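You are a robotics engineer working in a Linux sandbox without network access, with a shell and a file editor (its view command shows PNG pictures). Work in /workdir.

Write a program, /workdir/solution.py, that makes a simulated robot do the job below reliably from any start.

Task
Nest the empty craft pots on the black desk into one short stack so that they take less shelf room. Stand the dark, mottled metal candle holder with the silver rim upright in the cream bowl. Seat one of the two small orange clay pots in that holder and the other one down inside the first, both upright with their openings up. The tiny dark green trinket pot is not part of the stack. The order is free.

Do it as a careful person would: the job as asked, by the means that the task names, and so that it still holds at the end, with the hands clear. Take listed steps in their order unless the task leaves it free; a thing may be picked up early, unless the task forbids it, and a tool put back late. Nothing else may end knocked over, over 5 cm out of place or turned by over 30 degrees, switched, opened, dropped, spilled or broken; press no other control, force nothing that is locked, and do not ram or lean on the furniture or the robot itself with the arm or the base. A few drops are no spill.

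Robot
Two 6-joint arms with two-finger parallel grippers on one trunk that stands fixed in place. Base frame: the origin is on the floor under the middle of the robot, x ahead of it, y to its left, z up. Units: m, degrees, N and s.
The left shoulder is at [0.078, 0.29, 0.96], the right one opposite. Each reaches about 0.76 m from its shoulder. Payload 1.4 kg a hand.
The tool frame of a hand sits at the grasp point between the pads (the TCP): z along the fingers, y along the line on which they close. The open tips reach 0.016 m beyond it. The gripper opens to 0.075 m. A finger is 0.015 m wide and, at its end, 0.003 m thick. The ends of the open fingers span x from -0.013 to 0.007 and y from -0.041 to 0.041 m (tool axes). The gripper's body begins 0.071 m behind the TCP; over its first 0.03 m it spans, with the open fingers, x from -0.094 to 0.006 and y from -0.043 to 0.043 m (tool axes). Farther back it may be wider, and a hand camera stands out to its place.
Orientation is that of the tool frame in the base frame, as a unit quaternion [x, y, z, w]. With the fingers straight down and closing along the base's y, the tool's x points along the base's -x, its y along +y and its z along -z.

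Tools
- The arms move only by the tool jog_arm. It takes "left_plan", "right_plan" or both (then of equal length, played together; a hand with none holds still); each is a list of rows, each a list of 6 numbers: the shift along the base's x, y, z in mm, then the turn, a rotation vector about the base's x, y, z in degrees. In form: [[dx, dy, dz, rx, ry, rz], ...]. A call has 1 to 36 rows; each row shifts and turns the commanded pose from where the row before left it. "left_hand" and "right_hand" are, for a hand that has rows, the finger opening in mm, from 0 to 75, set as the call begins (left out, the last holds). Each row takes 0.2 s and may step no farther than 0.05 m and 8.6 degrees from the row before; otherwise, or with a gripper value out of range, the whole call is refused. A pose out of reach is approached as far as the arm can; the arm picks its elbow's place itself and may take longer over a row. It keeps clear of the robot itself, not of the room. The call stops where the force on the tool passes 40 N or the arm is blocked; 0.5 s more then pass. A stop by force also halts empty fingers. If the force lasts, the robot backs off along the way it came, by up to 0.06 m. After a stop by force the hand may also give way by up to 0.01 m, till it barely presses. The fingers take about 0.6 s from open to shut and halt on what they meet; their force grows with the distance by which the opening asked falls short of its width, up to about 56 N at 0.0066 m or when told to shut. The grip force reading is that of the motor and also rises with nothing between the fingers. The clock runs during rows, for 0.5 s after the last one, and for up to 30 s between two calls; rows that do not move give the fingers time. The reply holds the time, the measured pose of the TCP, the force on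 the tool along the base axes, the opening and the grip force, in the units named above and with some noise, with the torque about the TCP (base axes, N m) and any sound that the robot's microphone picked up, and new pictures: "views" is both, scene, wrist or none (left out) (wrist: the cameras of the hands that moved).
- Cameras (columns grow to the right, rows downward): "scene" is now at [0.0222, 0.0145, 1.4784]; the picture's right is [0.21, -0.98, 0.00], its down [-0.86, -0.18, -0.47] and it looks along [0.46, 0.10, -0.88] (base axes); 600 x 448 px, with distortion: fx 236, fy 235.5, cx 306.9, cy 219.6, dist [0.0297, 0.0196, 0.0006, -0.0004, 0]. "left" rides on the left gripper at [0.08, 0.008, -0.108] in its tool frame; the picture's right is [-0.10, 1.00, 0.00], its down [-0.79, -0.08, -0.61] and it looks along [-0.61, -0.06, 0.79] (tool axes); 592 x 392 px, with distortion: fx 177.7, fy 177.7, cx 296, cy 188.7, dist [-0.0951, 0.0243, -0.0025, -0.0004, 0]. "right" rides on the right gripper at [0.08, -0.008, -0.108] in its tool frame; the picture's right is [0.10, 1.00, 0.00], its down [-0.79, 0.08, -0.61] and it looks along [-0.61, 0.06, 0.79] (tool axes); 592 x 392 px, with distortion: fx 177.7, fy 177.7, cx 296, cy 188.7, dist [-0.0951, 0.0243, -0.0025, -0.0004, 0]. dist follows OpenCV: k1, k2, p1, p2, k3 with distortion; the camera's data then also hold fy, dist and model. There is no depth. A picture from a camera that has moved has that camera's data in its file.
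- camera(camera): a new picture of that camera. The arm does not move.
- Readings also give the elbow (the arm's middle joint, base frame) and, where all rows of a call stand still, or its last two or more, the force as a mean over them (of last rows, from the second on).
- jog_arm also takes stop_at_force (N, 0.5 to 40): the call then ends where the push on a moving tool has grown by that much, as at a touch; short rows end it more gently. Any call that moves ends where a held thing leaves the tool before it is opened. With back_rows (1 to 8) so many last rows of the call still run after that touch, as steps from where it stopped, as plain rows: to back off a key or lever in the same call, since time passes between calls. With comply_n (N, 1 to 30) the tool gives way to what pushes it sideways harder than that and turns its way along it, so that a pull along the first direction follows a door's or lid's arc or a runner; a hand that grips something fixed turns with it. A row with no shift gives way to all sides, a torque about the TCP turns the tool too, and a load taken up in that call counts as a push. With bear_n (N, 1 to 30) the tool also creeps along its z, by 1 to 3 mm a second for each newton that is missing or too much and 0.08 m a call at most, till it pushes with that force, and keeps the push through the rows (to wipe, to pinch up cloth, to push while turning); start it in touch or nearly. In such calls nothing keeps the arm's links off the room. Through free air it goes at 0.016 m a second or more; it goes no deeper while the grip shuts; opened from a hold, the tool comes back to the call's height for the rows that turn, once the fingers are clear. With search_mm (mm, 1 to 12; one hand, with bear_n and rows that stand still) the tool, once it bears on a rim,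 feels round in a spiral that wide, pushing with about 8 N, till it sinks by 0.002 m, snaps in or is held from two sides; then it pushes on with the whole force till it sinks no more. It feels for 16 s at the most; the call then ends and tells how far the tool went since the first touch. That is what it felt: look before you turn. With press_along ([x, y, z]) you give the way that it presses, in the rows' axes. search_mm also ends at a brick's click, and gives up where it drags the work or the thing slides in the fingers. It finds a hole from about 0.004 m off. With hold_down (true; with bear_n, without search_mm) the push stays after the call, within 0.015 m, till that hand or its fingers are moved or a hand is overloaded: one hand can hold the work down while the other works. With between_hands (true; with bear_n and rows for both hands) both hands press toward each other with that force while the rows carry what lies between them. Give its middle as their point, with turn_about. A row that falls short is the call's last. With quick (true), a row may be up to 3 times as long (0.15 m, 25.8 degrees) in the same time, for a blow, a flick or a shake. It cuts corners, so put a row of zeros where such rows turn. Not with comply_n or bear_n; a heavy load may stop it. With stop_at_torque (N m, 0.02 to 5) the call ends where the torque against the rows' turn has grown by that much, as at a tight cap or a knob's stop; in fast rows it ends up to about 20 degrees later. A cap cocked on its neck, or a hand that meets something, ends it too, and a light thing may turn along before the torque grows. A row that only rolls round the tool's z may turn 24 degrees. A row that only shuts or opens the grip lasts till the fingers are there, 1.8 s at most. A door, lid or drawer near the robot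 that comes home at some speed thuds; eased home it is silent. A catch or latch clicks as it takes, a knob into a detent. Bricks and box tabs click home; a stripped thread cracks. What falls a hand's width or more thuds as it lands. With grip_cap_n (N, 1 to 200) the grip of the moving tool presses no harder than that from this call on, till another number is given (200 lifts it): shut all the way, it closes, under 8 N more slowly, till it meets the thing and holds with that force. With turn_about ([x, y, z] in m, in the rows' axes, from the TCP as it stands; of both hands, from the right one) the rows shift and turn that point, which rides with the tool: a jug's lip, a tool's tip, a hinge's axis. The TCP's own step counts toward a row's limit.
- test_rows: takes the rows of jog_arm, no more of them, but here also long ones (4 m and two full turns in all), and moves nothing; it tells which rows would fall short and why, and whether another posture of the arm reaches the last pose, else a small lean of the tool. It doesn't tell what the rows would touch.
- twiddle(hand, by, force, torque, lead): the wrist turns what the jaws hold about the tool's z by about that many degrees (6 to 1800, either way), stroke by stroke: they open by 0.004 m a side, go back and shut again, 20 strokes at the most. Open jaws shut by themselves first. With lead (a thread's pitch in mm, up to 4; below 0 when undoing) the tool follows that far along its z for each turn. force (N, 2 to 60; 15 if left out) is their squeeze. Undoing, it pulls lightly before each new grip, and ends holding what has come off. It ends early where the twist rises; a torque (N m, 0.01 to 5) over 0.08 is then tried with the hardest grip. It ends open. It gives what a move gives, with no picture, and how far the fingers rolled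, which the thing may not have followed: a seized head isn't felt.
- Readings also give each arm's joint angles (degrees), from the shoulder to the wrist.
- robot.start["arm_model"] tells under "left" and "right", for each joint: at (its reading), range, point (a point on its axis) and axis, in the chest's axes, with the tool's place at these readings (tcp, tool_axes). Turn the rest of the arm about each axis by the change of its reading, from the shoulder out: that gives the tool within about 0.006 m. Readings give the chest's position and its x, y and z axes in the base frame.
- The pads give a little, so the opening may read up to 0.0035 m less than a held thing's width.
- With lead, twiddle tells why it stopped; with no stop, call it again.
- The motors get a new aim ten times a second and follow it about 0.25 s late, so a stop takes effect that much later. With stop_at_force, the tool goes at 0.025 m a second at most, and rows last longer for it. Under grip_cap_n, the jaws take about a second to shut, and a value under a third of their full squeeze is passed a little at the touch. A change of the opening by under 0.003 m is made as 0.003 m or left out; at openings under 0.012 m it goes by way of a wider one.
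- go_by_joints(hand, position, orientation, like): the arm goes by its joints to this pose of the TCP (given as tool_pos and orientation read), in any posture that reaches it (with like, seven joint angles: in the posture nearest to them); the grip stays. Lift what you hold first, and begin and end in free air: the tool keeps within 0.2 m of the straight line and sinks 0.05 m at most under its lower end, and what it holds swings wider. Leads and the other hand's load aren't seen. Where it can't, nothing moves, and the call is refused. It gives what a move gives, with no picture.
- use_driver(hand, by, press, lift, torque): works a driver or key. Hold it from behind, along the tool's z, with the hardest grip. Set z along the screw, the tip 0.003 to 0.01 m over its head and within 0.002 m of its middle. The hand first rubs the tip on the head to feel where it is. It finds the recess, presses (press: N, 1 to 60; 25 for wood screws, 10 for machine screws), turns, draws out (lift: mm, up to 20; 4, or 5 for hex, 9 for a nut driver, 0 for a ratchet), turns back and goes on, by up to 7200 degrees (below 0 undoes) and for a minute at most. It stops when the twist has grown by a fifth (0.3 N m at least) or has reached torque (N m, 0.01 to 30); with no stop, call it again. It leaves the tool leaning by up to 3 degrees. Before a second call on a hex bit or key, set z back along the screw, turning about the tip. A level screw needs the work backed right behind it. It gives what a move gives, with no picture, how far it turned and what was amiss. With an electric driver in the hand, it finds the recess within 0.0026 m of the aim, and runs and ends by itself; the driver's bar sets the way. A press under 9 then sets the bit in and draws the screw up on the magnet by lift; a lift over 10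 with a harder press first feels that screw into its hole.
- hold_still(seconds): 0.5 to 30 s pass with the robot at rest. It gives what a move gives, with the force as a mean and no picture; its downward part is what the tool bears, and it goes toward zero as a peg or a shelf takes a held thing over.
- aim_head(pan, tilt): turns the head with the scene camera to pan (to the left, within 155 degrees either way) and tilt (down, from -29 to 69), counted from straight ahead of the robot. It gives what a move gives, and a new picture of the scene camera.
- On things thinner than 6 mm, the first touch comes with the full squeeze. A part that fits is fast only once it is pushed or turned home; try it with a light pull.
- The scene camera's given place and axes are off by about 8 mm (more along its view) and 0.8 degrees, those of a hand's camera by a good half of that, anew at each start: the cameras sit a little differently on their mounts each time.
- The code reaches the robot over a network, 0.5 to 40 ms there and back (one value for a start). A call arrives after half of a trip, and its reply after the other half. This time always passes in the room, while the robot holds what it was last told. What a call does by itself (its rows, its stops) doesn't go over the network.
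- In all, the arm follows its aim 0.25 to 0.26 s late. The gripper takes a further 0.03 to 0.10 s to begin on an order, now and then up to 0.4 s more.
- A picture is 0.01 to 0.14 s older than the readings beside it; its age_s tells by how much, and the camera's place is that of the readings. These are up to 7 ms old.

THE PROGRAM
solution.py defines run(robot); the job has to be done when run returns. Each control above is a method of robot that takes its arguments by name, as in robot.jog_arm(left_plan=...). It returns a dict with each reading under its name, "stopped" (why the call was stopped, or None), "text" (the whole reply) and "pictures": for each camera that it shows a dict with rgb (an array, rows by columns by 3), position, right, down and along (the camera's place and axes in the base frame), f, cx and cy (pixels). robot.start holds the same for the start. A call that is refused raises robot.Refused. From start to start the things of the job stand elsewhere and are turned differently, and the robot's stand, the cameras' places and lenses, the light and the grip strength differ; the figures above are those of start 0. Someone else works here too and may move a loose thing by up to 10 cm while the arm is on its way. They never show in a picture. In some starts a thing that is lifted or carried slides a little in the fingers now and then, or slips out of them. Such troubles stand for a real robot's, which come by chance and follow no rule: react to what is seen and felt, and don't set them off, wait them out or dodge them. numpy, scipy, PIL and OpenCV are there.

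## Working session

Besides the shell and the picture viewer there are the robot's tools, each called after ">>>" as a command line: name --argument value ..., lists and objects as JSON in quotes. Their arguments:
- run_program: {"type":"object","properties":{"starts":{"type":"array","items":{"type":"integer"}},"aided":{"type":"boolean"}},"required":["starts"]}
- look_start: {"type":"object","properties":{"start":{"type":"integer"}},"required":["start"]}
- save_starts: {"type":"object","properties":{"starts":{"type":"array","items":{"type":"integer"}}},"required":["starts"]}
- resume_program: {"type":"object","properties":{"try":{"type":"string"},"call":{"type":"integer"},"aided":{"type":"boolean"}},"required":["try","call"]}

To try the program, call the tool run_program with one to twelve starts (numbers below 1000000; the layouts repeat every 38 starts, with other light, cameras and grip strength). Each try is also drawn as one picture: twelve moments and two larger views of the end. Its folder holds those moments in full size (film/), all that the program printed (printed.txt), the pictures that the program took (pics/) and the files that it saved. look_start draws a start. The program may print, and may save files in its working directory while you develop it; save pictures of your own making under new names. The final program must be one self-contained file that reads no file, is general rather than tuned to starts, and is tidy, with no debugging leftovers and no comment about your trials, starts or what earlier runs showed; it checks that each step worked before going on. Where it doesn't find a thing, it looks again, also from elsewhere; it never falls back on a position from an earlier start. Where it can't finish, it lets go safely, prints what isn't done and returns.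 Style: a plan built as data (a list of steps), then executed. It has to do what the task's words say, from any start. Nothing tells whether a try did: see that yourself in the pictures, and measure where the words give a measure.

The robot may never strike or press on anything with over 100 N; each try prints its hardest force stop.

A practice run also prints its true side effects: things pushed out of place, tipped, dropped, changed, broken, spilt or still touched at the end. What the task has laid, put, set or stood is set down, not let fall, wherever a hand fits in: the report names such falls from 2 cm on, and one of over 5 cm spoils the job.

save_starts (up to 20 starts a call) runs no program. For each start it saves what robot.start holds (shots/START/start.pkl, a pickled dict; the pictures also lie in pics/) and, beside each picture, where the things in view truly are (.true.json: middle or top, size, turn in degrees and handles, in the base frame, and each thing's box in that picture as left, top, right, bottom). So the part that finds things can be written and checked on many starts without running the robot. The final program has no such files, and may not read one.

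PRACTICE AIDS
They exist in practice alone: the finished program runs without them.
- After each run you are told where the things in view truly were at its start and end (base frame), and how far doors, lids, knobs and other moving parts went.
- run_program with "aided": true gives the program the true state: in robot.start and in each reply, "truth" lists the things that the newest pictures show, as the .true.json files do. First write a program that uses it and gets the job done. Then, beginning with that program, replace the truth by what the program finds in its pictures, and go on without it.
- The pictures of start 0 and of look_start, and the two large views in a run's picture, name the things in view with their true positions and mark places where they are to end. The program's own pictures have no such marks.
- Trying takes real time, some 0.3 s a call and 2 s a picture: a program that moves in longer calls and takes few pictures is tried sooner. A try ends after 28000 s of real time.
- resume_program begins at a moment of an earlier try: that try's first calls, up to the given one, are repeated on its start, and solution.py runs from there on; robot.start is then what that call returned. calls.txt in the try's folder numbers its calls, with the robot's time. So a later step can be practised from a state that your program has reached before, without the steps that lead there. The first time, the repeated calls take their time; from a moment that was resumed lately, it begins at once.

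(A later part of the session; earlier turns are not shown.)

```bash
cd /workdir && ls && wc -l src/* && cat build.sh
```

```text
__pycache__
build.sh
calls.py
cam.py
chain.pkl
chain.py
chain2.pkl
chain2.py
collect.py
ds.py
fit0.py
fits.pkl
getheads.py
heads.pkl
jlag.py
kin.py
lay.py
lk.py
mkvar.py
mont.py
nt.sh
old
ov.py
pics
probe.py
replay.py
runs
shots
slip.py
solution.py
src
start0
t1.py
t10.py
t11.py
t12.py
t13.py
t14.py
t15.py
t16.py
t17.py
t18.py
t19.py
t2.py
t20.py
t21.py
t22.py
t23.py
t24.py
t25.py
t26.py
t27.py
t28.py
t29.py
t3.py
t30.py
t31.py
t32.py
t33.py
t34.py
t35.py
t36.py
t37.py
t38.py
t39.py
t4.py
t40.py
t41.py
t5.py
t6.py
t7.py
t8.py
t9.py
top.py
tplan.py
v
var
  473 src/a_vision.py
  321 src/b_hand.py
  216 src/c_plan.py
  427 src/d_job.py
   41 src/x_haul.py
   25 src/x_probe.py
   68 src/y_mess.py
  118 src/z_debug.py
 1689 total
#!/bin/sh
cd /workdir
F="src/a_vision.py src/b_hand.py src/c_plan.py src/d_job.py"
if [ "$1" = clean ]; then cat $F > solution.py
elif [ "$1" = mess ]; then cat $F src/z_debug.py src/y_mess.py > solution.py
elif [ -n "$1" ]; then cat $F src/z_debug.py src/x_$1.py > solution.py
else cat $F src/z_debug.py > solution.py; fi
python3 -m py_compile solution.py
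```

```bash
cd /workdir && cat src/d_job.py
```

```text
# ---------------------------------------------------------------------- job

HEAD_POSES = ((0, 52), (20, 45), (-20, 45), (0, 64))
FINGER_CHECKS = ((0.36, 0.27, -30, 42), (0.36, 0.27, -35, 8), (0.36, 0.33, 5, 55), (0.3, 0.42, 25, 20))
ROUNDS = 16


class Impasse(Exception):
    """Trying again cannot help."""


class Job:
    def __init__(self, robot):
        self.robot = robot
        self.hands = [Hand(robot, side) for side in ("left", "right")]
        self.bowl, self.holder = Thing("bowl", BOWL, None), Thing("holder", HOLDER, None)
        self.pots = [Thing("pot", POT, None), Thing("pot", POT, None)]
        self.things, self.unprepared = [], list(self.hands)
        self.spots = self.home = None

    def undone(self):
        """What is still to be done, in words."""
        holder, *pots = (bool(not t.on or t.tilt > TOPPLED) for t in [self.holder] + self.pots)
        return (["the holder is not upright in the bowl"] * holder
                + ["the first pot is not upright in the holder"] * all(pots)
                + ["the second pot is not upright in the first"] * any(pots))

    def topmost(self, thing):
        """What is on top of the stack that rises from this thing."""
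        return next((self.topmost(t) for t in self.things if t.on is thing), thing)

    # -- mapping

    def park(self, hand):
        if hand.pos[2] < 0.87:
            hand.withdraw(UP, 0.885 - hand.pos[2], 0.012)
        pos = np.array([0.27, 0.47 * hand.sign, 1.02])
        if np.linalg.norm(pos - hand.pos) > 0.04:
            hand.go(pos, attitude(25 * hand.sign, 25), 0.035)

    def prepare(self, hand):
        """Learn where the hand's camera sits, against a background that shows the fingers well."""
        results = []
        for x, y, yaw, tilt in FINGER_CHECKS:
            hand.go(np.array([x, y * hand.sign, 1.0]), attitude(yaw * hand.sign, tilt), 0.035)
            results.append((hand.calibrate(), hand.mount))
            if results[-1][0] > 0.5:
                break
        hand.mount = max(results, key=lambda result: result[0])[1]
        self.park(hand)

    def survey(self, disturbed):
        """Find all that is on the desk, with the arms out of the way.  After a mishap, look closely too."""
        for pan, tilt in HEAD_POSES * 3:
            view = View(self.robot.aim_head(pan=pan, tilt=tilt)["pictures"]["scene"])
            if self.locate(view):
                if self.spots is None:
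                    self.spots, self.home = self.desk_spots(view), self.bowl.pos
                untouched = not (disturbed or any(t.on for t in self.things))
                if untouched or self.confirm() or any(self.search(hand) and self.confirm() for hand in self.hands):
                    return
        raise Impasse("the stack is unfinished, because not all of its things are to be seen")

    def locate(self, view):
        """Map the desk from the head's picture.  A pot that is not in sight is taken to be in the holder."""
        def likeliest(thing, finds, faintest):
            def likelihood(found):
                moved = 1 if thing.pos is None else apart(found[0].pos, thing.pos)
                return found[1] + 0.15 * (moved < 0.14) + 0.15 * (moved < 0.03)

            best = max(finds, key=likelihood)
            return best[0] if likelihood(best) > faintest else None

        holder = likeliest(self.holder, scan(view, HOLDER), 0.72)
        if not holder:
            return False
        beneath, score = sweep(view, replace(holder, shape=BOWL), [holder, Thing("", POT, holder.at(0.04))], 0.025)
        bowl = likeliest(self.bowl, scan(view, BOWL) + [(beneath, score + 0.4)], 0.9)
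        if not bowl:
            return False
        self.bowl.pos = bowl.pos
        self.holder.on = self.bowl if apart(holder.pos, bowl.pos) < 0.05 else None
        self.holder.pos, self.holder.axis = self.bowl.seat if self.holder.on else holder.pos, UP
        for pot, base in zip(self.pots, [self.holder] + self.pots):
            pot.on, pot.pos, pot.axis = base, base.seat, UP
        self.find_pot(view, 0.62)
        self.find_pot(view, 0.62)
        stack = [self.bowl, self.holder] + self.pots
        self.things = stack + [replace(t, name="trinket") for t, score in scan(view, TRINKET, stack)[:3]
                               if score > 0.8 and clearance(t.pos, t, stack) > 0]
        return True

    def find_pot(self, view, faintest):
        """Whether the picture shows one more loose pot; it then replaces one that was thought to be in the holder."""
        view.cover(self.holder.points(np.vstack([ring(HOLDER.radius, h) for h in (0, 0.08)])))
        found, score = scan(view, POT, [self.holder] + self.pots)[0]
        missing = [pot for pot in self.pots if pot.on]
        if missing and score > faintest:
            missing[-1].on, missing[-1].pos, missing[-1].axis = None, found.pos, UP
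        return bool(missing) and score > faintest

    def search(self, hand):
        """Look over the desk with a hand's camera for a pot that is hidden from the head."""
        hand.go(np.array([0.46, 0.22 * hand.sign, 1.02]), attitude(-25 * hand.sign, 25), 0.035, opening=0.02)
        hand.look(self.things, None, 36)
        self.park(hand)
        return self.find_pot(hand.view, 0.4)

    def peer(self, thing, aside):
        """Bring the nearer hand's camera over a thing, turned aside by some degrees."""
        hand = min(self.hands, key=lambda h: apart(thing.pos, h.base))
        self.park(without(self.hands, hand)[0])
        yaw = hand.bearing(thing.pos) + aside
        poses = [(np.r_[thing.middle[:2], DESK + 0.14] - back * heading(yaw), attitude(yaw, tilt))
                 for back, tilt in grid(np.arange(0.03, 0.35, 0.03), (15, 25, 35, 45))]
        hand.go(*max(poses, key=lambda pose: min(hand.room(*pose)[0], 0.03)), 0.035, opening=0.02)
        return hand

    def examine(self, thing):
        """Find from two sides how a thing stands or lies."""
        views = []
        for aside in (-25, 25):
            hand = self.peer(thing, aside)
            hand.look(without(self.things, thing), None, 36)
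            views.append(hand.view)
        fit = tumble(views, thing, without(self.things, thing))
        if fit.quality > 0.55 and fit.thing.tilt > TOPPLED:
            thing.move(fit.thing, self.things)
        return fit.quality > 0.55

    def confirm(self):
        """Whether a close look shows the holder, the pot on top in it and the loose pots where the map has them."""
        holder, top = self.holder, self.topmost(self.holder)
        hand = self.peer(holder, 0)
        hand.look(self.things, holder, 36)
        seen = hand.look(self.things, holder, 16)
        found = ((not holder.on or self.bowl in seen)
                 and (holder in seen or self.examine(holder))
                 and (top is holder or top in seen or holder.tilt > TOPPLED)
                 and all(self.examine(pot) for pot in self.pots if not pot.on))
        for hand in self.hands:
            self.park(hand)
        return found

    def desk_spots(self, view):
        """Places with bare desk all round: there the picture is as grey as it is beside the things."""
        soft = cv2.GaussianBlur(view.rgb, (0, 0), 1.5)
        warmth = (soft[..., 0] - soft[..., 2]) / (soft[..., 0] + soft[..., 2] + 10)
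        beside = np.vstack([t.pos + ring(t.shape.radius + 0.04, 0) for t in [self.bowl, self.holder] + self.pots])
        grey = np.median(view.sample(warmth, view.pixels(beside)))
        spots = grid(np.arange(0.38, 0.72, 0.02), np.arange(-0.34, 0.35, 0.02), [DESK])
        disc = np.vstack([ring(r, 0) for r in (0.02, 0.04, 0.055, 0.07)])
        return spots[(view.sample(warmth, view.pixels(spots[:, None] + disc)) < grey + 0.05).mean(1) > 0.98]

    # -- planning

    def handy(self, thing, count, hands):
        """Free spots for a thing, well apart, that lie nearest to these hands."""
        chosen = []
        for spot_ in sorted(self.spots, key=lambda s: max(apart(s, hand.base) for hand in hands)):
            if len(chosen) < count and clearance(spot_, thing, self.things) > 0.04:
                chosen += [spot_] * all(apart(spot_, other) > 0.05 for other in chosen)
        return chosen

    def rightings(self, thing):
        """Lists of steps that stand a toppled thing up, at once or after laying it down anew."""
        spots = [s for hands in (self.hands, self.hands[:1], self.hands[1:]) for s in self.handy(thing, 2, hands)]
        yield from ([Step(thing, spot=s)] for s in spots)
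        if not any(t.on is thing for t in self.things):
            for spot_ in spots:
                for yaw in range(0, 360, 45):
                    yield [Step(thing, spot=spot_, axis=leaning(yaw, thing.shape.lying)), Step(thing, spot=spot_)]

    def stackings(self):
        """Lists of steps that finish the stack.  The pots go into the holder while it stands
        on the desk, because the bowl may be too far away to reach down into it there.
        A bowl that is out of reach is fetched to within a little of where it first stood.
        A pot that has caught at a slant in the other one is seated anew."""
        bowl, holder, top = self.bowl, self.holder, self.topmost(self.holder)
        loose = [pot for pot in self.pots if not pot.on]
        askew = bool(not loose and (top.tilt > TOPPLED or angle(top.axis, holder.axis) > 7))
        nearest = min(self.hands, key=lambda hand: apart(self.home, hand.base))
        too_far = np.clip(apart(self.home, nearest.base) - 0.69, 0, 0.03)
        clearings = [[(pot, s)] for pot in loose for hand in self.hands for s in self.handy(pot, 2, [hand])]
        stagings = [[]] * (not (askew and holder.on)) + [[(holder, s)] for s in self.handy(holder, 8, self.hands)]
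        fetchings = [[], [(bowl, self.home - too_far * heading(nearest.bearing(self.home)))]]
        for clearing, fetching, staging, backward in product([[]] + clearings, fetchings, stagings, (1, -1)):
            order = loose[::backward]
            yield ([Step(thing, spot=s) for thing, s in clearing + staging]
                   + [Step(pot, base) for pot, base in zip(order, [top] + order)]
                   + [Step(top, top.on)] * askew
                   + [Step(thing, spot=s) for thing, s in fetching]
                   + [Step(holder, bowl)] * bool(staging or not holder.on))

    def plan(self):
        """The cheapest list of steps from the present state."""
        toppled = [t for t in [self.holder] + self.pots if t.tilt > TOPPLED and (t is self.holder or not t.on)]
        best, lowest = None, np.inf
        for steps in self.rightings(toppled[0]) if toppled else self.stackings():
            cost = rehearse(steps, self.hands, self.things, lowest)
            if cost < lowest:
                best, lowest = steps, cost
        if best is None:
            raise Setback("no arm can get at everything")
        return best

    # -- doing

    def see(self, hand, thing, span):
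        """Look at a thing, and more widely if it is not found at once."""
        for width in (span, span + 16):
            seen = hand.look(self.things, thing, width)
            if hand.load and not hand.holds:
                raise Setback(f"the {hand.load.name} has slipped out of the fingers")
            if not thing or thing in seen or thing.root in seen:
                return seen
        raise Setback(f"the {thing.root.name} is not where it was")

    def aim(self, step):
        """Choose the way and the turn for a step anew, now that the thing's place is better known."""
        if rehearse([step], [step.hand], self.things) == np.inf:
            raise Setback(f"the {step.thing.name} cannot be reached")
        return step.way, stance(step.hand, step.way.take, step.thing, obstacles(self.things, step.thing),
                                HOVER, step.way.turns)[1]

    def take(self, step):
        hand, thing = step.hand, step.thing

        def pose(lift, aside=0.0, back=0.0):
            pos, rot = way.take.pose(thing, yaw)
            way_in = (way.retreat(thing, yaw) - UP) * min(lift, 0.025)
            return pos + UP * lift + way_in + aside * rot[:, 1] - back * rot[:, 2] * [1, 1, 0], rot

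        def close_in(lift, tries):
            hand.reach(*pose(lift), way.play, 0.01, tries, borne=10, heavy=bool(way.haul))

        def off():
            return (pose(0)[0] - hand.pos) @ hand.rot

        def watch(span):
            self.see(hand, thing, span)
            if apart(thing.pos, aimed_at) > 0.025:
                raise Setback(f"the {thing.name} has been moved")

        way, yaw = self.aim(step)
        hand.go(*pose(HOVER, back=0.05), 0.035, opening=way.take.opening)
        self.see(hand, thing, 36)
        (way, yaw), aimed_at = self.aim(step), thing.pos
        if np.linalg.norm(rotvec(pose(0)[1] @ hand.rot.T)) > 0.25 or abs(hand.opening - way.take.opening) > 0.002:
            hand.go(*pose(HOVER), 0.025, opening=way.take.opening)
            watch(24)
        round_pots = 0.005 * np.sign(way.take.pos[1]) * any(t.on is thing for t in self.things)
        for _ in range(3):
            hand.reach(*pose(0.05, round_pots), 0.002, 0.015)
            watch(14)
            if round_pots:
                hand.reach(*pose(0.028, round_pots), 0.002, 0.01, 2)
            close_in(0.025, 6)
            close_in(0, 2)
            if thing.tilt < TOPPLED:
                watch(12)
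            if np.linalg.norm(off()) < 5 * way.play:
                break
            hand.withdraw(way.retreat(thing, yaw), 0.03)
        else:
            raise Setback(f"the fingers do not get round the {thing.name}")
        if np.linalg.norm(off()) > way.play + 0.0005:
            close_in(0, 2)
        slack = off() * [1, 0, 1] * (not way.haul)
        for grip in way.haul:
            hand.go(*grip.pose(thing, yaw), 0.006, opening=grip.opening, grip_cap_n=5)
        hand.jog([STILL] * 7, opening=0, grip_cap_n=40 if thing.shape is POT else 200)
        if not (0.0008 < hand.opening < 0.014 if way.pinches else 0.03 < hand.opening < 0.06):
            hand.set_fingers(way.take.opening)
            hand.withdraw(way.retreat(thing, yaw), 0.03)
            raise Setback(f"the fingers did not shut on the {thing.name}")
        thing.on, hand.load, hand.planned = None, thing, way.hold
        hand.held = replace(thing, pos=slack - way.hold.pos @ way.hold.rot, axis=UP @ way.hold.rot)
        hand.carry(self.things)

    def approach(self, step):
        """The cost, the turn and the lean with which the load is best brought to its goal."""
        hand, shape = step.hand, step.thing.shape
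        goal, around = step.goal(step.base), obstacles(self.things, step.thing, step.base)
        options = []
        for lean in (0, 3, 6, 9, 12, -4, -8):
            cost, yaw = stance(hand, hand.grip.leaned(lean, shape), goal, around, 0.06,
                               STRAIGHT if shape is BOWL else ALL_ROUND)
            options.append((cost + abs(lean) / 3, yaw, lean))
        return min(options, key=lambda option: option[0])

    def set_down(self, step):
        hand, thing, base = step.hand, step.thing, step.base

        def goal():
            return step.goal(base)

        def settle():
            _, turn_, lean_ = self.approach(step)
            if turn_ is None:
                raise Setback(f"the place for the {thing.name} cannot be reached")
            return turn_, lean_

        def pose(lift):
            pos, rot = hand.grip.leaned(lean, thing.shape).pose(goal(), yaw)
            room_for_finger = 0.002 * unit((goal().pos - pos) * [1, 1, 0]) * (base is self.holder)
            return pos + UP * lift + room_for_finger, rot

        over = max(t.body[:, 2].max() for t in obstacles(self.things, thing)) + 0.02
        hand.withdraw(UP, max(over - thing.body[:, 2].min(), 0.01), 0.012)
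        self.see(hand, None, 20)
        yaw, lean = settle()
        level = goal().body[:, 2].min()
        hand.go(*pose(over - level), 0.02)
        self.see(hand, base, 28)
        yaw, lean = settle()
        if base and base.root.top[2] - level > 0.04:
            hand.reach(*pose(base.root.top[2] - level + 0.008), 0.003, 0.012)
        for allowed in (0.007, 0.009, 0.012):
            hand.reach(*pose(0.034), 0.002, 0.012)
            self.see(hand, base, 12)
            hand.reach(*pose(0.027), 0.0012 if base else 0.003, 0.01)
            hand.lower(*pose(0), *((0.0015, 0.01) if base else (0.004, 0.019)))
            self.see(hand, base, 8)
            if thing.middle[2] - goal().middle[2] < (allowed if base else 0.025):
                break
            hand.withdraw(UP, 0.015)
        else:
            raise Setback(f"the {thing.name} does not go down")
        hand.set_fingers(hand.opening + 0.01)
        hand.load, thing.on = None, base
        thing.move(replace(goal(), pos=goal().pos + (thing.middle - goal().middle) * [1, 1, 0]), self.things)
        if thing.tilt > TOPPLED and hand.opening < 0.03:
            hand.withdraw(thing.axis, 0.03)
        hand.withdraw(UP, 0.075)

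    def check(self, step):
        """See that the thing, and the pot on top of it, sit where they should."""
        seen = self.see(step.hand, step.thing, 14)
        for thing in (step.thing, self.topmost(step.thing)):
            if thing not in seen:
                raise Setback(f"the {thing.name} is not seen in its place")

    def execute(self, steps):
        for step, following in zip(steps, steps[1:] + [None]):
            try:
                self.take(step)
            except Setback:
                step.hand.balked += [step.hand.rot] * int(step.thing.tilt > TOPPLED)
                raise
            for hand in self.hands:
                hand.balked.clear()
            self.set_down(step)
            self.check(step)
            if not following or following.hand is not step.hand:
                self.park(step.hand)

    def put_away(self, hand):
        """Put the load on the desk, as far as may be from all else, which may have been moved."""
        load = hand.load

        def cost(step):
            crowded = 30 * max(0.12 - clearance(step.spot, load, self.things), 0)
            return self.approach(step)[0] + apart(step.spot, load.pos) + crowded + angle(step.axis, UP)

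        axes = [UP] + [leaning(yaw, load.shape.lying) for yaw in range(0, 360, 45)] * int(load.tilt > 45)
        spots = self.handy(load, 40, [hand])
        self.set_down(min((Step(load, spot=s, axis=axis, hand=hand) for s in spots for axis in axes), key=cost))

    def recover(self):
        """Get both hands empty and out of the way."""
        for hand in self.hands:
            if hand.load:
                hand.jog([STILL] * 5)
                hand.carry(self.things)
            if hand.holds:
                self.put_away(hand)
            hand.load = None
            if hand.opening < 0.011:
                hand.set_fingers(0.014)
            self.park(hand)

    def let_go(self):
        """Lower what is still held until it rests, open the fingers and draw the arms back."""
        with suppress(Setback, ValueError):
            self.recover()
        for hand in self.hands:
            if hand.holds:
                hand.carry(self.things)
                with suppress(Setback):
                    hand.go(hand.pos - UP * (hand.load.body[:, 2].min() - DESK), hand.rot, 0.006, stop_at_force=20)
            with suppress(Setback):
                hand.set_fingers(hand.opening + 0.01)
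                self.park(hand)

    def work(self, disturbed):
        while self.unprepared:
            self.prepare(self.unprepared[0])
            self.unprepared.pop(0)
        self.recover()
        self.survey(disturbed)
        for _ in range(4):
            if self.undone():
                self.execute(self.plan())
        view = View(self.robot.aim_head(pan=HEAD_POSES[0][0], tilt=HEAD_POSES[0][1])["pictures"]["scene"])
        if self.undone() or not self.locate(view) or self.undone():
            raise Setback("the stack is not in order")

    def finish(self):
        for round_ in range(ROUNDS):
            try:
                return self.work(disturbed=round_ > 0)
            except (Setback, self.robot.Refused, ValueError) as setback:
                print("Setback:", setback)
        raise Impasse("; ".join(self.undone()) or "the stack could not be seen to be in order")


def run(robot):
    job = Job(robot)
    try:
        job.finish()
        print("Done: both pots are nested in the holder, and the holder stands in the bowl.")
    except Impasse as impasse:
        job.let_go()
        print("Not done:", impasse)
```

```bash
cd /workdir && cat src/b_hand.py
```

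```text
# -------------------------------------------------------------------- hands

TIP = 0.016
FINGER_Z = (-0.060, -0.026, -0.018, -0.010, -0.002, 0.006, 0.014)
FINGER_THICK = (0.027, 0.0134, 0.0099, 0.0071, 0.0058, 0.0043, 0.0029)
HAND_DOUBT = np.r_[0.012, 0.012, 0.006, np.radians([3, 3, 3])]
LOAD_LEEWAY = leeway((0.004, 0.002, 0.004), (5, 6, 8))
LOAD_SLIDES = grid(range(-2, 3), [0], range(-2, 4), range(-2, 3), range(-3, 4), range(-3, 4))
STILL = [0.0] * 6


class Setback(Exception):
    """A step did not go as planned."""


def finger(sign, opening, margin=0.0):
    """Corners of one finger, a wedge that flares away from the camera (tool frame)."""
    corners = []
    for z, thick, back in ((TIP + margin, 0.003, 0.009), (-0.010, 0.007, 0.022), (-0.066, 0.029, 0.088)):
        corners += [[x, sign * (opening / 2 + y), z] for x in (0.007, -back) for y in (-margin, thick + margin)]
    return np.array(corners)


def wrist_angles(rot):
    """Tilt ahead, tilt aside and roll of a tool, in the axes of an arm that faces along x (radians)."""
    return Rotation.from_matrix(attitude(0, 0).T @ rot).as_euler("YXZ") * [-1, 1, 1]


class Hand:
    """One arm.  Its poses are true ones in the map: the reading plus the error seen by its camera."""

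    def __init__(self, robot, side):
        self.robot, self.side = robot, side
        self.sign = 1 if side == "left" else -1
        self.reply = robot.start
        points = np.array(robot.start["arm_model"][side]["point"]) + robot.start["chest position"]
        self.base = np.r_[points[0][:2], points[1][2]]
        self.shift, self.twist, self.mount = np.zeros(3), np.eye(3), np.zeros(3)
        self.doubt = np.diag(HAND_DOUBT ** 2)
        self.goal = self.seen_from = self.reading()
        self.load = self.held = self.planned = self.view = None
        self.balked = []

    def reading(self):
        return (np.array(self.reply[f"{self.side}_tool_pos"], float),
                Rotation.from_quat(self.reply[f"{self.side}_orientation"]).as_matrix())

    @property
    def pos(self):
        return self.reading()[0] + self.shift

    @property
    def rot(self):
        return self.reading()[1] @ self.twist

    @property
    def opening(self):
        return self.reply[f"{self.side}_opening"]

    @property
    def support(self):
        """The upward force on the tool, with the joints' friction in it."""
        return self.reply[f"{self.side}_ft_force"][2]

    def bearing(self, point):
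        return np.degrees(np.arctan2(point[1] - self.base[1], point[0] - self.base[0]))

    def room(self, pos, rot):
        """How far each of these poses lies within the arm's reach; the joints' angles count 4 mm a degree."""
        pos, rot = np.reshape(pos - self.shift, (-1, 3)), np.reshape(rot @ self.twist.T, (-1, 3, 3))
        wrist = pos - rot @ [0.0446, 0, 0.1663] - self.base
        radius = np.hypot(*wrist[:, :2].T)
        facing = turn(np.outer(np.arctan2(wrist[:, 1], wrist[:, 0]), UP))
        tilt, aside, roll = wrist_angles(facing.transpose(0, 2, 1) @ rot).T
        ahead, above = radius - 0.074 * np.sin(tilt) - 0.020, wrist[:, 2] + 0.074 * np.cos(tilt)
        upper, lower, stretch = 0.264, 0.2522, np.hypot(ahead, above)
        bend = np.arccos(np.clip((stretch ** 2 - upper ** 2 - lower ** 2) / (2 * upper * lower), -1, 1))
        rise = np.arctan2(above, ahead) + np.arctan2(lower * np.sin(bend), upper + lower * np.cos(bend))
        joints = np.abs(np.degrees([rise - bend - tilt, aside, roll]).T + [76.2, 0, 0])
        return np.c_[upper + lower - stretch, stretch - 0.16, ahead - 0.05, 0.004 * ([86, 68, 115] - joints)].min(1)

    # -- moving

    def jog(self, rows, **options):
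        if "opening" in options:
            options[f"{self.side}_hand"] = float(np.clip(options.pop("opening") * 1000, 0, 75))
        try:
            self.reply = self.robot.jog_arm(**{f"{self.side}_plan": rows}, **options)
            trouble = self.reply["stopped"]
        except self.robot.Refused as refusal:
            trouble = f"the {self.side} arm refuses: {refusal}"
        if trouble or "out of reach" in self.reply["text"]:
            self.goal = self.reading()
        if trouble:
            raise Setback(trouble)

    def go(self, pos, rot, pace=0.025, **options):
        """Swing round the shoulder to a pose, by at most pace metres a row."""
        ends = (self.goal, (pos - self.shift, rot @ self.twist.T))
        first, last = (np.r_[apart(p, self.base), p[2], np.radians(self.bearing(p)),
                             wrist_angles(turn(-UP * np.radians(self.bearing(p))) @ r)] for p, r in ends)
        change = np.abs(last - first)
        way = np.linalg.norm(change[:3] * [1, 1, max(first[0], last[0])])
        count = int(max(way, 0.24 * change[2:].sum()) / pace) + 1
        shares = np.linspace(0, 1, count + 1)
        if count > 3:
            shares = np.r_[0, 0.3, np.arange(1, count), count - 0.3, count] / count
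        poses = []
        for radius, z, bearing, tilt, aside, roll in first + np.outer(shares, last - first):
            poses.append((np.r_[(self.base + radius * heading(np.degrees(bearing)))[:2], z],
                          Rotation.from_euler("ZY", [bearing, np.pi - tilt]).as_matrix()
                          @ Rotation.from_euler("XZ", [aside, roll]).as_matrix()))
        rows = [self.row(a, b) for a, b in zip(poses, poses[1:])] + [STILL]
        self.goal = ends[1]
        for start in range(0, len(rows), 36):
            self.jog(rows[start:start + 36], **options)

    @staticmethod
    def row(a, b):
        return np.r_[(b[0] - a[0]) * 1000, np.degrees(rotvec(b[1] @ a[1].T))].tolist()

    def reach(self, pos, rot, within, pace=0.025, tries=6, borne=np.inf, heavy=False):
        """Go to a pose, then make up for friction and sag until it is met within so much or the hand is borne.
        A heavy hand is left to sag: once its joints are drawn upward, the least push lifts it."""
        self.go(pos, rot, pace)
        for _ in range(tries):
            self.goal = pos - self.shift, rot @ self.twist.T
            row = np.array(self.row(self.reading(), self.goal))
            if heavy:
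                row[2] = min(row[2], 0)
            miss = max(np.linalg.norm(row[:3]) / 1000, 0.04 * np.radians(np.linalg.norm(row[3:])))
            if miss < within or self.support > borne:
                break
            self.jog([(row * min(0.9, 0.012 / miss, 3 / max(np.linalg.norm(row[3:]), 0.1))).tolist(), STILL])

    def lower(self, pos, rot, within, deepest):
        """Go down to a pose, and on past it until the load rests; then ease the push."""
        borne, depth = self.support + 5, -0.012
        self.reach(pos - UP * depth, rot, within, 0.006, 2, borne)
        while self.support < borne and depth < deepest:
            height, depth = self.pos[2], depth + (0.007 if depth < 0 else 0.003)
            self.go(pos - UP * depth, rot, 0.006)
            if depth > 0.004 and height - self.pos[2] < 0.0008:
                break
        self.go(pos - UP * min(depth - 0.005, 0), rot, 0.006)

    def withdraw(self, way, length, pace=0.008):
        """Go off in a straight line, from the height at which the hand has come to rest."""
        pos, rot = self.goal
        self.reach(np.r_[pos[:2] + self.shift[:2], self.pos[2]] + length * way, rot @ self.twist, 0.008, pace, 3)

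    def set_fingers(self, opening, **options):
        self.jog([STILL] * 4, opening=opening, **options)

    # -- seeing

    def picture(self):
        """A fresh picture, with the camera's place given in the tool frame."""
        self.jog([STILL], views="wrist")
        view = View(self.reply["pictures"][self.side])
        pos, rot = self.reading()
        view.pos, view.rot = (view.pos - pos) @ rot + self.mount, rot.T @ view.rot
        return view

    def calibrate(self):
        """Find where the camera sits from the fingers' outer edges, open and nearly shut."""
        z = np.linspace(0.013, -0.026, 16)
        shots = []
        for opening in (0.015, 0.075):
            self.set_fingers(opening)
            view = self.picture()
            view.pos -= self.mount
            for sign in (1, -1):
                y = self.opening / 2 + np.interp(z, FINGER_Z, FINGER_THICK)
                points = np.c_[np.full(len(z), 0.006), sign * y, z]
                steps = np.gradient(view.pixels(points), axis=0)
                normals = sign * steps[:, ::-1] * [1, -1] / np.linalg.norm(steps, axis=1)[:, None]
                tip = [[0.006, sign * (self.opening / 2 + 0.002), TIP]] * 3
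                shots.append((view, np.vstack([points, tip]), np.vstack([normals, [[0, -1]] * 3])))
        best = np.zeros(3)
        for step, count in ((0.001, 11), (0.00025, 6)):
            offsets = best + step * grid(*[np.arange(-count, count + 1)] * 3)
            falls = []
            for view, points, normals in shots:
                pixels = view.pixels(points - offsets[:, None])
                inner, outer = (view.sample(view.cues["dark"], pixels + k * normals) for k in (-0.9, 0.9))
                falls.append(np.tanh((inner - outer) / 0.5).mean(1))
            index = np.argmax(np.mean(falls, 0) - 150 * (offsets ** 2).sum(1))
            best = offsets[index]
        self.mount = best
        return min(fall[index] for fall in falls)

    def look(self, things, target=None, span=24):
        """Fit the things in sight, the load and the hand's own error; gives each one's quality."""
        view = self.view = self.picture()
        for sign in (1, -1):
            corners = finger(sign, self.opening, 0.002)
            view.cover(corners[:8])
            view.cover(corners[4:])
        view.cover(grid([0.008, -0.094], [-0.045, 0.045], [-0.060, -0.10]))
        eye = view.pos, view.rot

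        def follow():
            view.pos, view.rot = self.pos + self.rot @ eye[0], self.rot @ eye[1]
            self.carry(things)

        follow()
        wanted = target and target.root
        matches = {}
        for thing in things:
            central = unit(thing.middle - view.pos) @ view.rot[:, 2] > 0.62
            bystander = central and not thing.on and thing.shape is not TRINKET
            if (thing is wanted or bystander) and thing is not self.load:
                fit = spot(view, thing, without(things, thing), span)
                least_quality, least_share = (0.5, 0.2) if thing is wanted else (0.72, 0.6)
                if fit.quality > least_quality and fit.share > least_share:
                    matches[thing] = fit.match
        seen = self.adjust(view, follow, things, matches, wanted)
        if self.load:
            seen[self.load] = self.check_load(view, things)
        for thing in sorted(things, key=lambda t: t.pos[2]):
            covered = any(t.on is thing and t.shape is thing.shape for t in things)
            if thing.on and thing.root is wanted and not covered:
                fit = fit_seated(view, thing, without(things, thing))
                if fit.quality > 0.55 and fit.share > 0.3:
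                    thing.move(fit.thing, things)
                    seen[thing] = fit.quality
                    if thing.on.shape is POT:
                        thing.on.pos = np.r_[thing.pos[:2], thing.on.pos[2]]
        return seen

    def adjust(self, view, follow, things, matches, wanted):
        """Least squares over the hand's error and the places of the matched things on the desk."""
        pos, rot = self.reading()
        travel = np.linalg.norm(pos - self.seen_from[0]) + 0.3 * np.linalg.norm(rotvec(rot @ self.seen_from[1].T))
        doubt = self.doubt + np.diag((HAND_DOUBT * min(0.8, 0.1 + 2.5 * travel)) ** 2)
        shift, twist = self.shift, self.twist
        guesses = {t: replace(t) for t in matches}
        while True:
            self.shift, self.twist = shift, twist
            for thing, guess in guesses.items():
                thing.move(guess, things)
            follow()
            if not matches:
                return {}
            size = 6 + 2 * len(matches)
            spreads = np.repeat([0.015 if t is wanted else 0.005 for t in matches], 2)
            prior = np.diag(np.r_[np.zeros(6), spreads ** -2])
            prior[:6, :6] = np.linalg.inv(doubt)
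            for round_, tolerance in enumerate((50, 20, 3, 1.5, 1, 1, 1)):
                normal = prior.copy()
                pull = prior @ np.concatenate([self.shift - shift, rotvec(self.twist @ twist.T)]
                                              + [(t.pos - guesses[t].pos)[:2] for t in matches])
                for k, thing in enumerate(matches, 3):
                    if round_ in (3, 5):
                        features = matches[thing].outline.features
                        matches[thing] = Match.of(view, thing, without(things, thing), 2, features) or matches[thing]
                    world, misses, slopes = matches[thing].slopes(view, thing)
                    jacobian = np.zeros((len(misses), size))
                    jacobian[:, :6] = -np.c_[slopes, np.cross(world - self.pos, slopes) @ rot]
                    jacobian[:, 2 * k:2 * k + 2] = slopes[:, :2]
                    weighted = jacobian.T * (0.4 * matches[thing].weights / (1 + (misses / tolerance) ** 2))
                    normal += weighted @ jacobian
                    pull += weighted @ misses
                step = -np.linalg.solve(normal, pull)
                self.shift, self.twist = self.shift + step[:3], turn(step[3:6]) @ self.twist
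                for k, thing in enumerate(matches, 3):
                    thing.move(replace(thing, pos=thing.pos + np.r_[step[2 * k:2 * k + 2], 0]), things)
                follow()
            quality = {t: match.quality(view, t) for t, match in matches.items()}
            flaws = {t: 0.45 - quality[t] if t is wanted
                     else max(0.65 - quality[t], 20 * (apart(t.pos, guesses[t].pos) - 0.012)) for t in matches}
            worst = max(flaws, key=flaws.get)
            if flaws[worst] <= 0:
                self.doubt = np.linalg.inv(normal)[:6, :6]
                self.seen_from = pos, rot
                return quality
            del matches[worst]

    # -- carrying

    def hold(self, thing):
        """Note how a thing sits in the fingers."""
        self.load = thing
        self.held = replace(thing, pos=(thing.pos - self.pos) @ self.rot, axis=thing.axis @ self.rot)

    @property
    def holds(self):
        return self.load is not None and self.opening > 0.0008

    @property
    def grip(self):
        """The planned grip as it has turned out."""
        rot = turn(swing(self.planned.rot @ self.held.axis, UP)) @ self.planned.rot
        return replace(self.planned, pos=-rot @ self.held.pos, rot=rot)

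    def carry(self, things):
        if self.load:
            self.load.move(replace(self.held, pos=self.pos + self.rot @ self.held.pos, axis=self.rot @ self.held.axis),
                           things)

    def check_load(self, view, things):
        """Follow the load as it slides between the pads or turns about them; gives the quality of its fit."""
        load, others = self.load, without(things, self.load)
        match = Match.of(view, load, others, 2)
        if match is None:
            return 0.0
        arm = load.middle - self.pos - 0.006 * self.rot[:, 2]
        modes = np.block([[self.rot, np.cross(self.rot.T, arm).T], [np.zeros((3, 3)), self.rot]]) @ LOAD_LEEWAY
        slides = LOAD_SLIDES @ modes.T
        slid = nudged(load, slides[contrasts(view, load, others, slides).argmax()])
        near, far = snap(view, load, others, modes / 2), snap(view, slid, others, modes / 2)
        best = Fit(replace(load), match, match.quality(view, load))
        for fit, gain in ((near, 0.05), (far, 0.15)):
            if fit.quality > max(best.quality + gain, 0.55) and fit.share > 0.35:
                best = fit
        load.move(best.thing, things)
        self.hold(load)
        return best.quality
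```

```bash
cd /workdir && cat src/c_plan.py; cat src/x_haul.py; cat nt.sh
```

```text
# --------------------------------------------------------------------- plan

CAMERA_BOX = grid([0.072, 0.106], [-0.026, 0.026], [-0.137, -0.103])
PALM = np.vstack([grid([0.006, -0.094], [-0.043, 0, 0.043], [-0.071, -0.10]), [-0.14, 0, -0.085]])
STRAIGHT, TURNS, ALL_ROUND = (0,), (0, 15, -15, 30, -30, 50, -50, 75, -75), tuple(range(-180, 180, 10))
HOVER = 0.1
STEP_COST = 1.5


@lru_cache(None)
def hand_body(opening):
    """Points on the camera, the palm and along the fingers' edges (tool frame)."""
    fingers = [finger(sign, opening) for sign in (1, -1)]
    return np.vstack([CAMERA_BOX, PALM, *(np.linspace(f[:8], f[4:], 5).reshape(-1, 3) for f in fingers)])


@dataclass(frozen=True)
class Grip:
    """The hand's pose on an upright thing that has its foot at the origin, and the fingers' opening."""
    pos: np.ndarray
    rot: np.ndarray
    opening: float

    @classmethod
    def at(cls, point, depth, opening, tilt, roll=0.0):
        """The fingers lean forward by tilt and have this point between them, depth behind their tips."""
        rot = attitude(0, tilt, roll)
        return cls(point - rot @ [-0.001, 0, TIP - depth], rot, opening)

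    def pose(self, thing, yaw):
        """The hand's pose on a thing, turned about its axis by yaw (one or several)."""
        about = turn(swing(UP, thing.axis)) @ turn(np.multiply.outer(np.radians(yaw), UP))
        return thing.pos + about @ self.pos, about @ self.rot

    def leaned(self, degrees, shape):
        """The same grip with the thing tipped toward the robot on the edge of its foot."""
        tip = turn([0, -np.radians(degrees), 0])
        return replace(self, pos=tip @ self.pos + UP * shape.foot * abs(tip[0, 2]), rot=tip @ self.rot)

    def gap(self, pos, rot, obstacles):
        """The room left between the hand in this pose and the desk or the obstacles."""
        points = hand_body(self.opening) @ rot.T + pos
        return min([points[:, 2].min() - DESK + 0.008] + [o.distance(points) for o in obstacles])


@dataclass(frozen=True)
class Way:
    """A way to move a thing: how the fingers get round it and how they then hold it.
    Where these differ, the hand first hauls the rim toward itself, which tips the wall into the fingers."""
    cost: float
    take: Grip
    hold: Grip
    turns: tuple
    haul: tuple = ()
    lean: float = 0.0

    @property
    def pinches(self):
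        """Whether one finger goes inside, so that the wall lies between the two."""
        return self.hold.opening < 0.04

    @property
    def play(self):
        """How closely the hand has to meet its pose before the fingers shut."""
        return 0.003 if self.haul else 0.0015

    def retreat(self, thing, yaw):
        """The direction in which the fingers come off the thing."""
        if self.haul:
            return -unit(2 * self.hold.pose(thing, yaw)[1][:, 2] + self.take.pose(thing, yaw)[1][:, 2])
        return thing.axis if self.pinches else UP


def near_wall_way(shape, tilt, roll):
    """The way to take a far holder or bowl by the wall that faces the robot.  The upper finger is set on the rim.
    Then the hand draws back and steepens under a gentle squeeze, which keeps the wall from falling over."""
    flare, lean = (0, 0) if shape is HOLDER else (22, 8)
    askew, tipped = np.radians(tilt - flare), 0.75 * (tilt - flare)
    rim = np.array([0.002 - shape.radius, 0, shape.height]) + 0.008 * attitude(0, tilt, roll)[:, 0]
    depth = min(0.018, 0.031 / np.tan(askew))
    gap = depth * np.tan(askew) + 0.008
    take = Grip.at(rim - gap / 2 * leaning(0, 90 - tilt), depth, gap + 0.019, tilt, roll)
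    hold = Grip.at(rim, 0.022, 0.02, flare, roll)
    drawn = hold.leaned(tipped, shape)
    haul = (Grip(take.pos - [0.008, 0, 0.008], take.rot, gap + 0.003),
            Grip(drawn.pos - [shape.foot * (1 - np.cos(np.radians(tipped))), 0, 0], drawn.rot, 0.0))
    return Way(1.5 + (tilt / 53) ** 6, take, hold, STRAIGHT, haul, lean)


def pot_rim_grips(tilt):
    return [Grip.at((0, side * 0.023, 0.042), 0.008, 0.02, tilt) for side in (1, -1) if abs(tilt) < 40]


def holder_rim_grips(tilt, opening):
    shallower = 0.004 * np.sin(np.radians(tilt))
    return [Grip.at((shallower, side * 0.039, 0.052 + abs(shallower)), 0.011, opening, tilt) for side in (1, -1)]


def toppled_grips(shape):
    """The grips on a thing that lies or is to lie, each with its cost: round its collar or waist, or by its rim."""
    if shape is HOLDER:
        return [((tilt / 55) ** 4, grip) for tilt in range(-55, 56, 10) for grip in holder_rim_grips(tilt, 0.022)]
    grips = []
    for tilt in range(-145, 146, 10):
        grips.append(((tilt / 150) ** 4, Grip.at((0, 0, 0.041), 0.012, 0.07, tilt)))
        grips += [((tilt / 150) ** 4, Grip.at((0, 0, 0.022), 0.01, 0.06, tilt))] * (abs(tilt) > 120)
        grips += [(1.0, grip) for grip in pot_rim_grips(tilt)]
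    return grips


def upright_grips(shape, confined, laden):
    """The grips on a standing thing, each with its cost.  Within the holder there is room for a grip on a rim only."""
    tilts = range(12, 63, 5)
    if shape is POT and confined:
        return [((tilt / 28) ** 4, grip) for tilt in tilts for grip in pot_rim_grips(tilt)]
    if shape is POT:
        return [((tilt / 50) ** 4, Grip.at((0, 0, 0.041), 0.012, 0.075, tilt)) for tilt in tilts]
    opening = 0.014 if laden else 0.022
    return [((tilt / 55) ** 4, grip) for tilt in tilts for grip in holder_rim_grips(tilt, opening) if shape is HOLDER]


@lru_cache(None)
def ways(shape, confined, laden, toppled):
    """The ways to move a thing, cheapest first."""
    grips, turns = (toppled_grips(shape), ALL_ROUND) if toppled else (upright_grips(shape, confined, laden), TURNS)
    found = [Way(cost, grip, grip, turns) for cost, grip in grips]
    if shape is not POT and not (confined or laden or toppled):
        found += [near_wall_way(shape, tilt, roll) for tilt, roll in grid(range(39, 65, 5), (90, -90))]
    return sorted(found, key=lambda way: way.cost)


def stance(hand, grip, thing, obstacles, rise, turns):
    """The cost and the turn with which a hand best has this grip on a thing.  Tight places cost more, so does
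    an attitude in which the hand has just failed, and most of all a pose at the very end of its reach."""
    yaws = hand.bearing(thing.pos) + np.array(turns)
    pos, rot = grip.pose(thing, yaws)
    room = np.minimum(hand.room(pos, rot), hand.room(pos + UP * rise, rot) + 0.003)
    costs = (np.abs(turns) / (100 if thing.tilt < TOPPLED else 1000)
             + sum(2 * ((rot * failed).sum((1, 2)) > 2.7) for failed in hand.balked)
             + (np.maximum(0.03 - room, 0) / 0.015) ** 2 + 6 * (room < 0.004))
    best = np.inf, None
    for index in np.argsort(costs):
        if room[index] > -0.012 and costs[index] < best[0]:
            gap = grip.gap(pos[index], rot[index], obstacles)
            cost = costs[index] + (max(0.022 - gap, 0) / 0.012) ** 2
            if gap > 0.003 and cost < best[0]:
                best = cost, yaws[index]
    return best


@dataclass
class Step:
    """Take a thing and seat it in base, or put it at a spot on the desk with this axis."""
    thing: Thing
    base: Thing = None
    spot: np.ndarray = None
    axis: np.ndarray = field(default_factory=UP.copy)
    hand: Hand = None
    way: Way = None

    def goal(self, base):
        return replace(self.thing, pos=base.seat, axis=UP) if base else self.thing.rested(self.spot, self.axis)


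def obstacles(things, *besides):
    roots = [t.root for t in besides if t]
    return [t for t in things if t.root not in roots]


def clearance(spot_, thing, things):
    """The room between a thing at this spot and all else."""
    gaps = [apart(spot_, o.middle) - o.shape.radius - thing.shape.radius for o in obstacles(things, thing)]
    return min(gaps, default=np.inf)


def equip(step, hands, world):
    """Choose a step's hand and way.  world maps each thing to its state at that time, and is moved on."""
    things, thing, base = list(world.values()), world[step.thing], world.get(step.base)
    goal = step.goal(base)
    riders = [t for t in things if t.rides(thing)]
    lowest = np.inf
    if not base and clearance(step.spot, thing, things) < (0.003 if thing.shape is BOWL else 0.035):
        return lowest
    confined = base is not None and (base.shape is not POT or thing.on is base)
    for way in ways(thing.shape, confined, bool(riders), not base and max(thing.tilt, goal.tilt) > TOPPLED):
        for hand in hands:
            total = STEP_COST + way.cost
            if riders:
                outward = way.take.pose(thing, hand.bearing(thing.pos))[0] - thing.top
                total += 0.2 + 20 * unit(outward) @ (riders[-1].top - thing.top)
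            for grip in (way.take, *way.haul[-1:]):
                if total < lowest:
                    total += stance(hand, grip, thing, obstacles(things, thing), HOVER, way.turns)[0]
            if total < lowest:
                grip = way.hold.leaned(way.lean, thing.shape)
                total += stance(hand, grip, goal, obstacles(things, thing, base), 0.06, way.turns)[0]
            if total < lowest:
                lowest, step.hand, step.way = total, hand, way
    thing.move(goal, things)
    thing.on = base
    return lowest


def rehearse(steps, hands, things, limit=np.inf):
    """The cost of a list of steps, played through on a copy of the things."""
    world = {t: replace(t) for t in things}
    for copy in world.values():
        copy.on = world.get(copy.on)
    total = 0.0
    for done, step in enumerate(steps, 1):
        total += equip(step, hands, world)
        if total + STEP_COST * (len(steps) - done) >= limit:
            return np.inf
    return total


# ---- practice only: log the truth during the haul, and stop once the far thing is set down
_jog, _check = Hand.jog, Job.check
_st = dict(on=False, done=False, n=0)


def _x_jog(self, rows, **options):
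    if options.get("grip_cap_n") == 5 and not _st["on"]:
        _jog(self, [STILL], views="wrist")
        T = [x for x in self.reply.get("truth", []) if x["name"] in ("votive holder", "sorting bowl")]
        x = min(T, key=lambda x: apart(x["centre"], self.pos))
        _st.update(on=True, done=True, at=np.array(x["centre"]), name=x["name"], line=f"el{self.reply[self.side + '_joint angles'][3]:.0f}", n=_st["n"] + 1)
    if not _st["on"]:
        return _jog(self, rows, **options)
    try:
        _jog(self, rows, **options, views="wrist")
    except Setback:
        _st["on"] = False
        print("haul", _st["line"])
        raise
    out = heading(self.bearing(self.pos))
    F = np.array([out, np.cross(UP, out), UP])
    T = [x for x in self.reply.get("truth", []) if x["name"] == _st["name"]]
    mm = lambda v: ",".join(map(str, np.round(F @ v * 1000).astype(int)))
    _st["line"] += f" | o{self.opening * 1000:.0f} m{mm(self.reading()[0] - self.goal[0])} t{angle(self.rot[:, 2], -UP):.0f}"
    if T:
        _st["line"] += f" > {mm(np.array(T[0]['centre']) - _st['at'])} {T[0]['tilt']}d"
    if options.get("grip_cap_n") == 200:
        _st["on"] = False
        print("haul R=%.3f" % apart(_st["at"], self.base), "cam%+d" % np.sign(F[1] @ self.rot[:, 0]), _st["line"])


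def _x_check(self, step):
    _check(self, step)
    if _st["done"]:
        raise Impasse("practice: stopped after the haul")


Hand.jog, Job.check = _x_jog, _x_check
ROUNDS = 5
#!/bin/sh
# nt.sh RUN PATTERN BEFORE AFTER
d=$(ls -d runs/*$1 | tail -1)
grep -B$3 -A$4 -E "$2" $d/notes.txt | sed -e 's/ sh=.*tw=\[[^]]*\]//' -e 's/| [a-z]* pot q0.00[^|]*|/|/' -e 's/approached as far as the arm can: //' -e 's/  */ /g'| cut -c1-250
```

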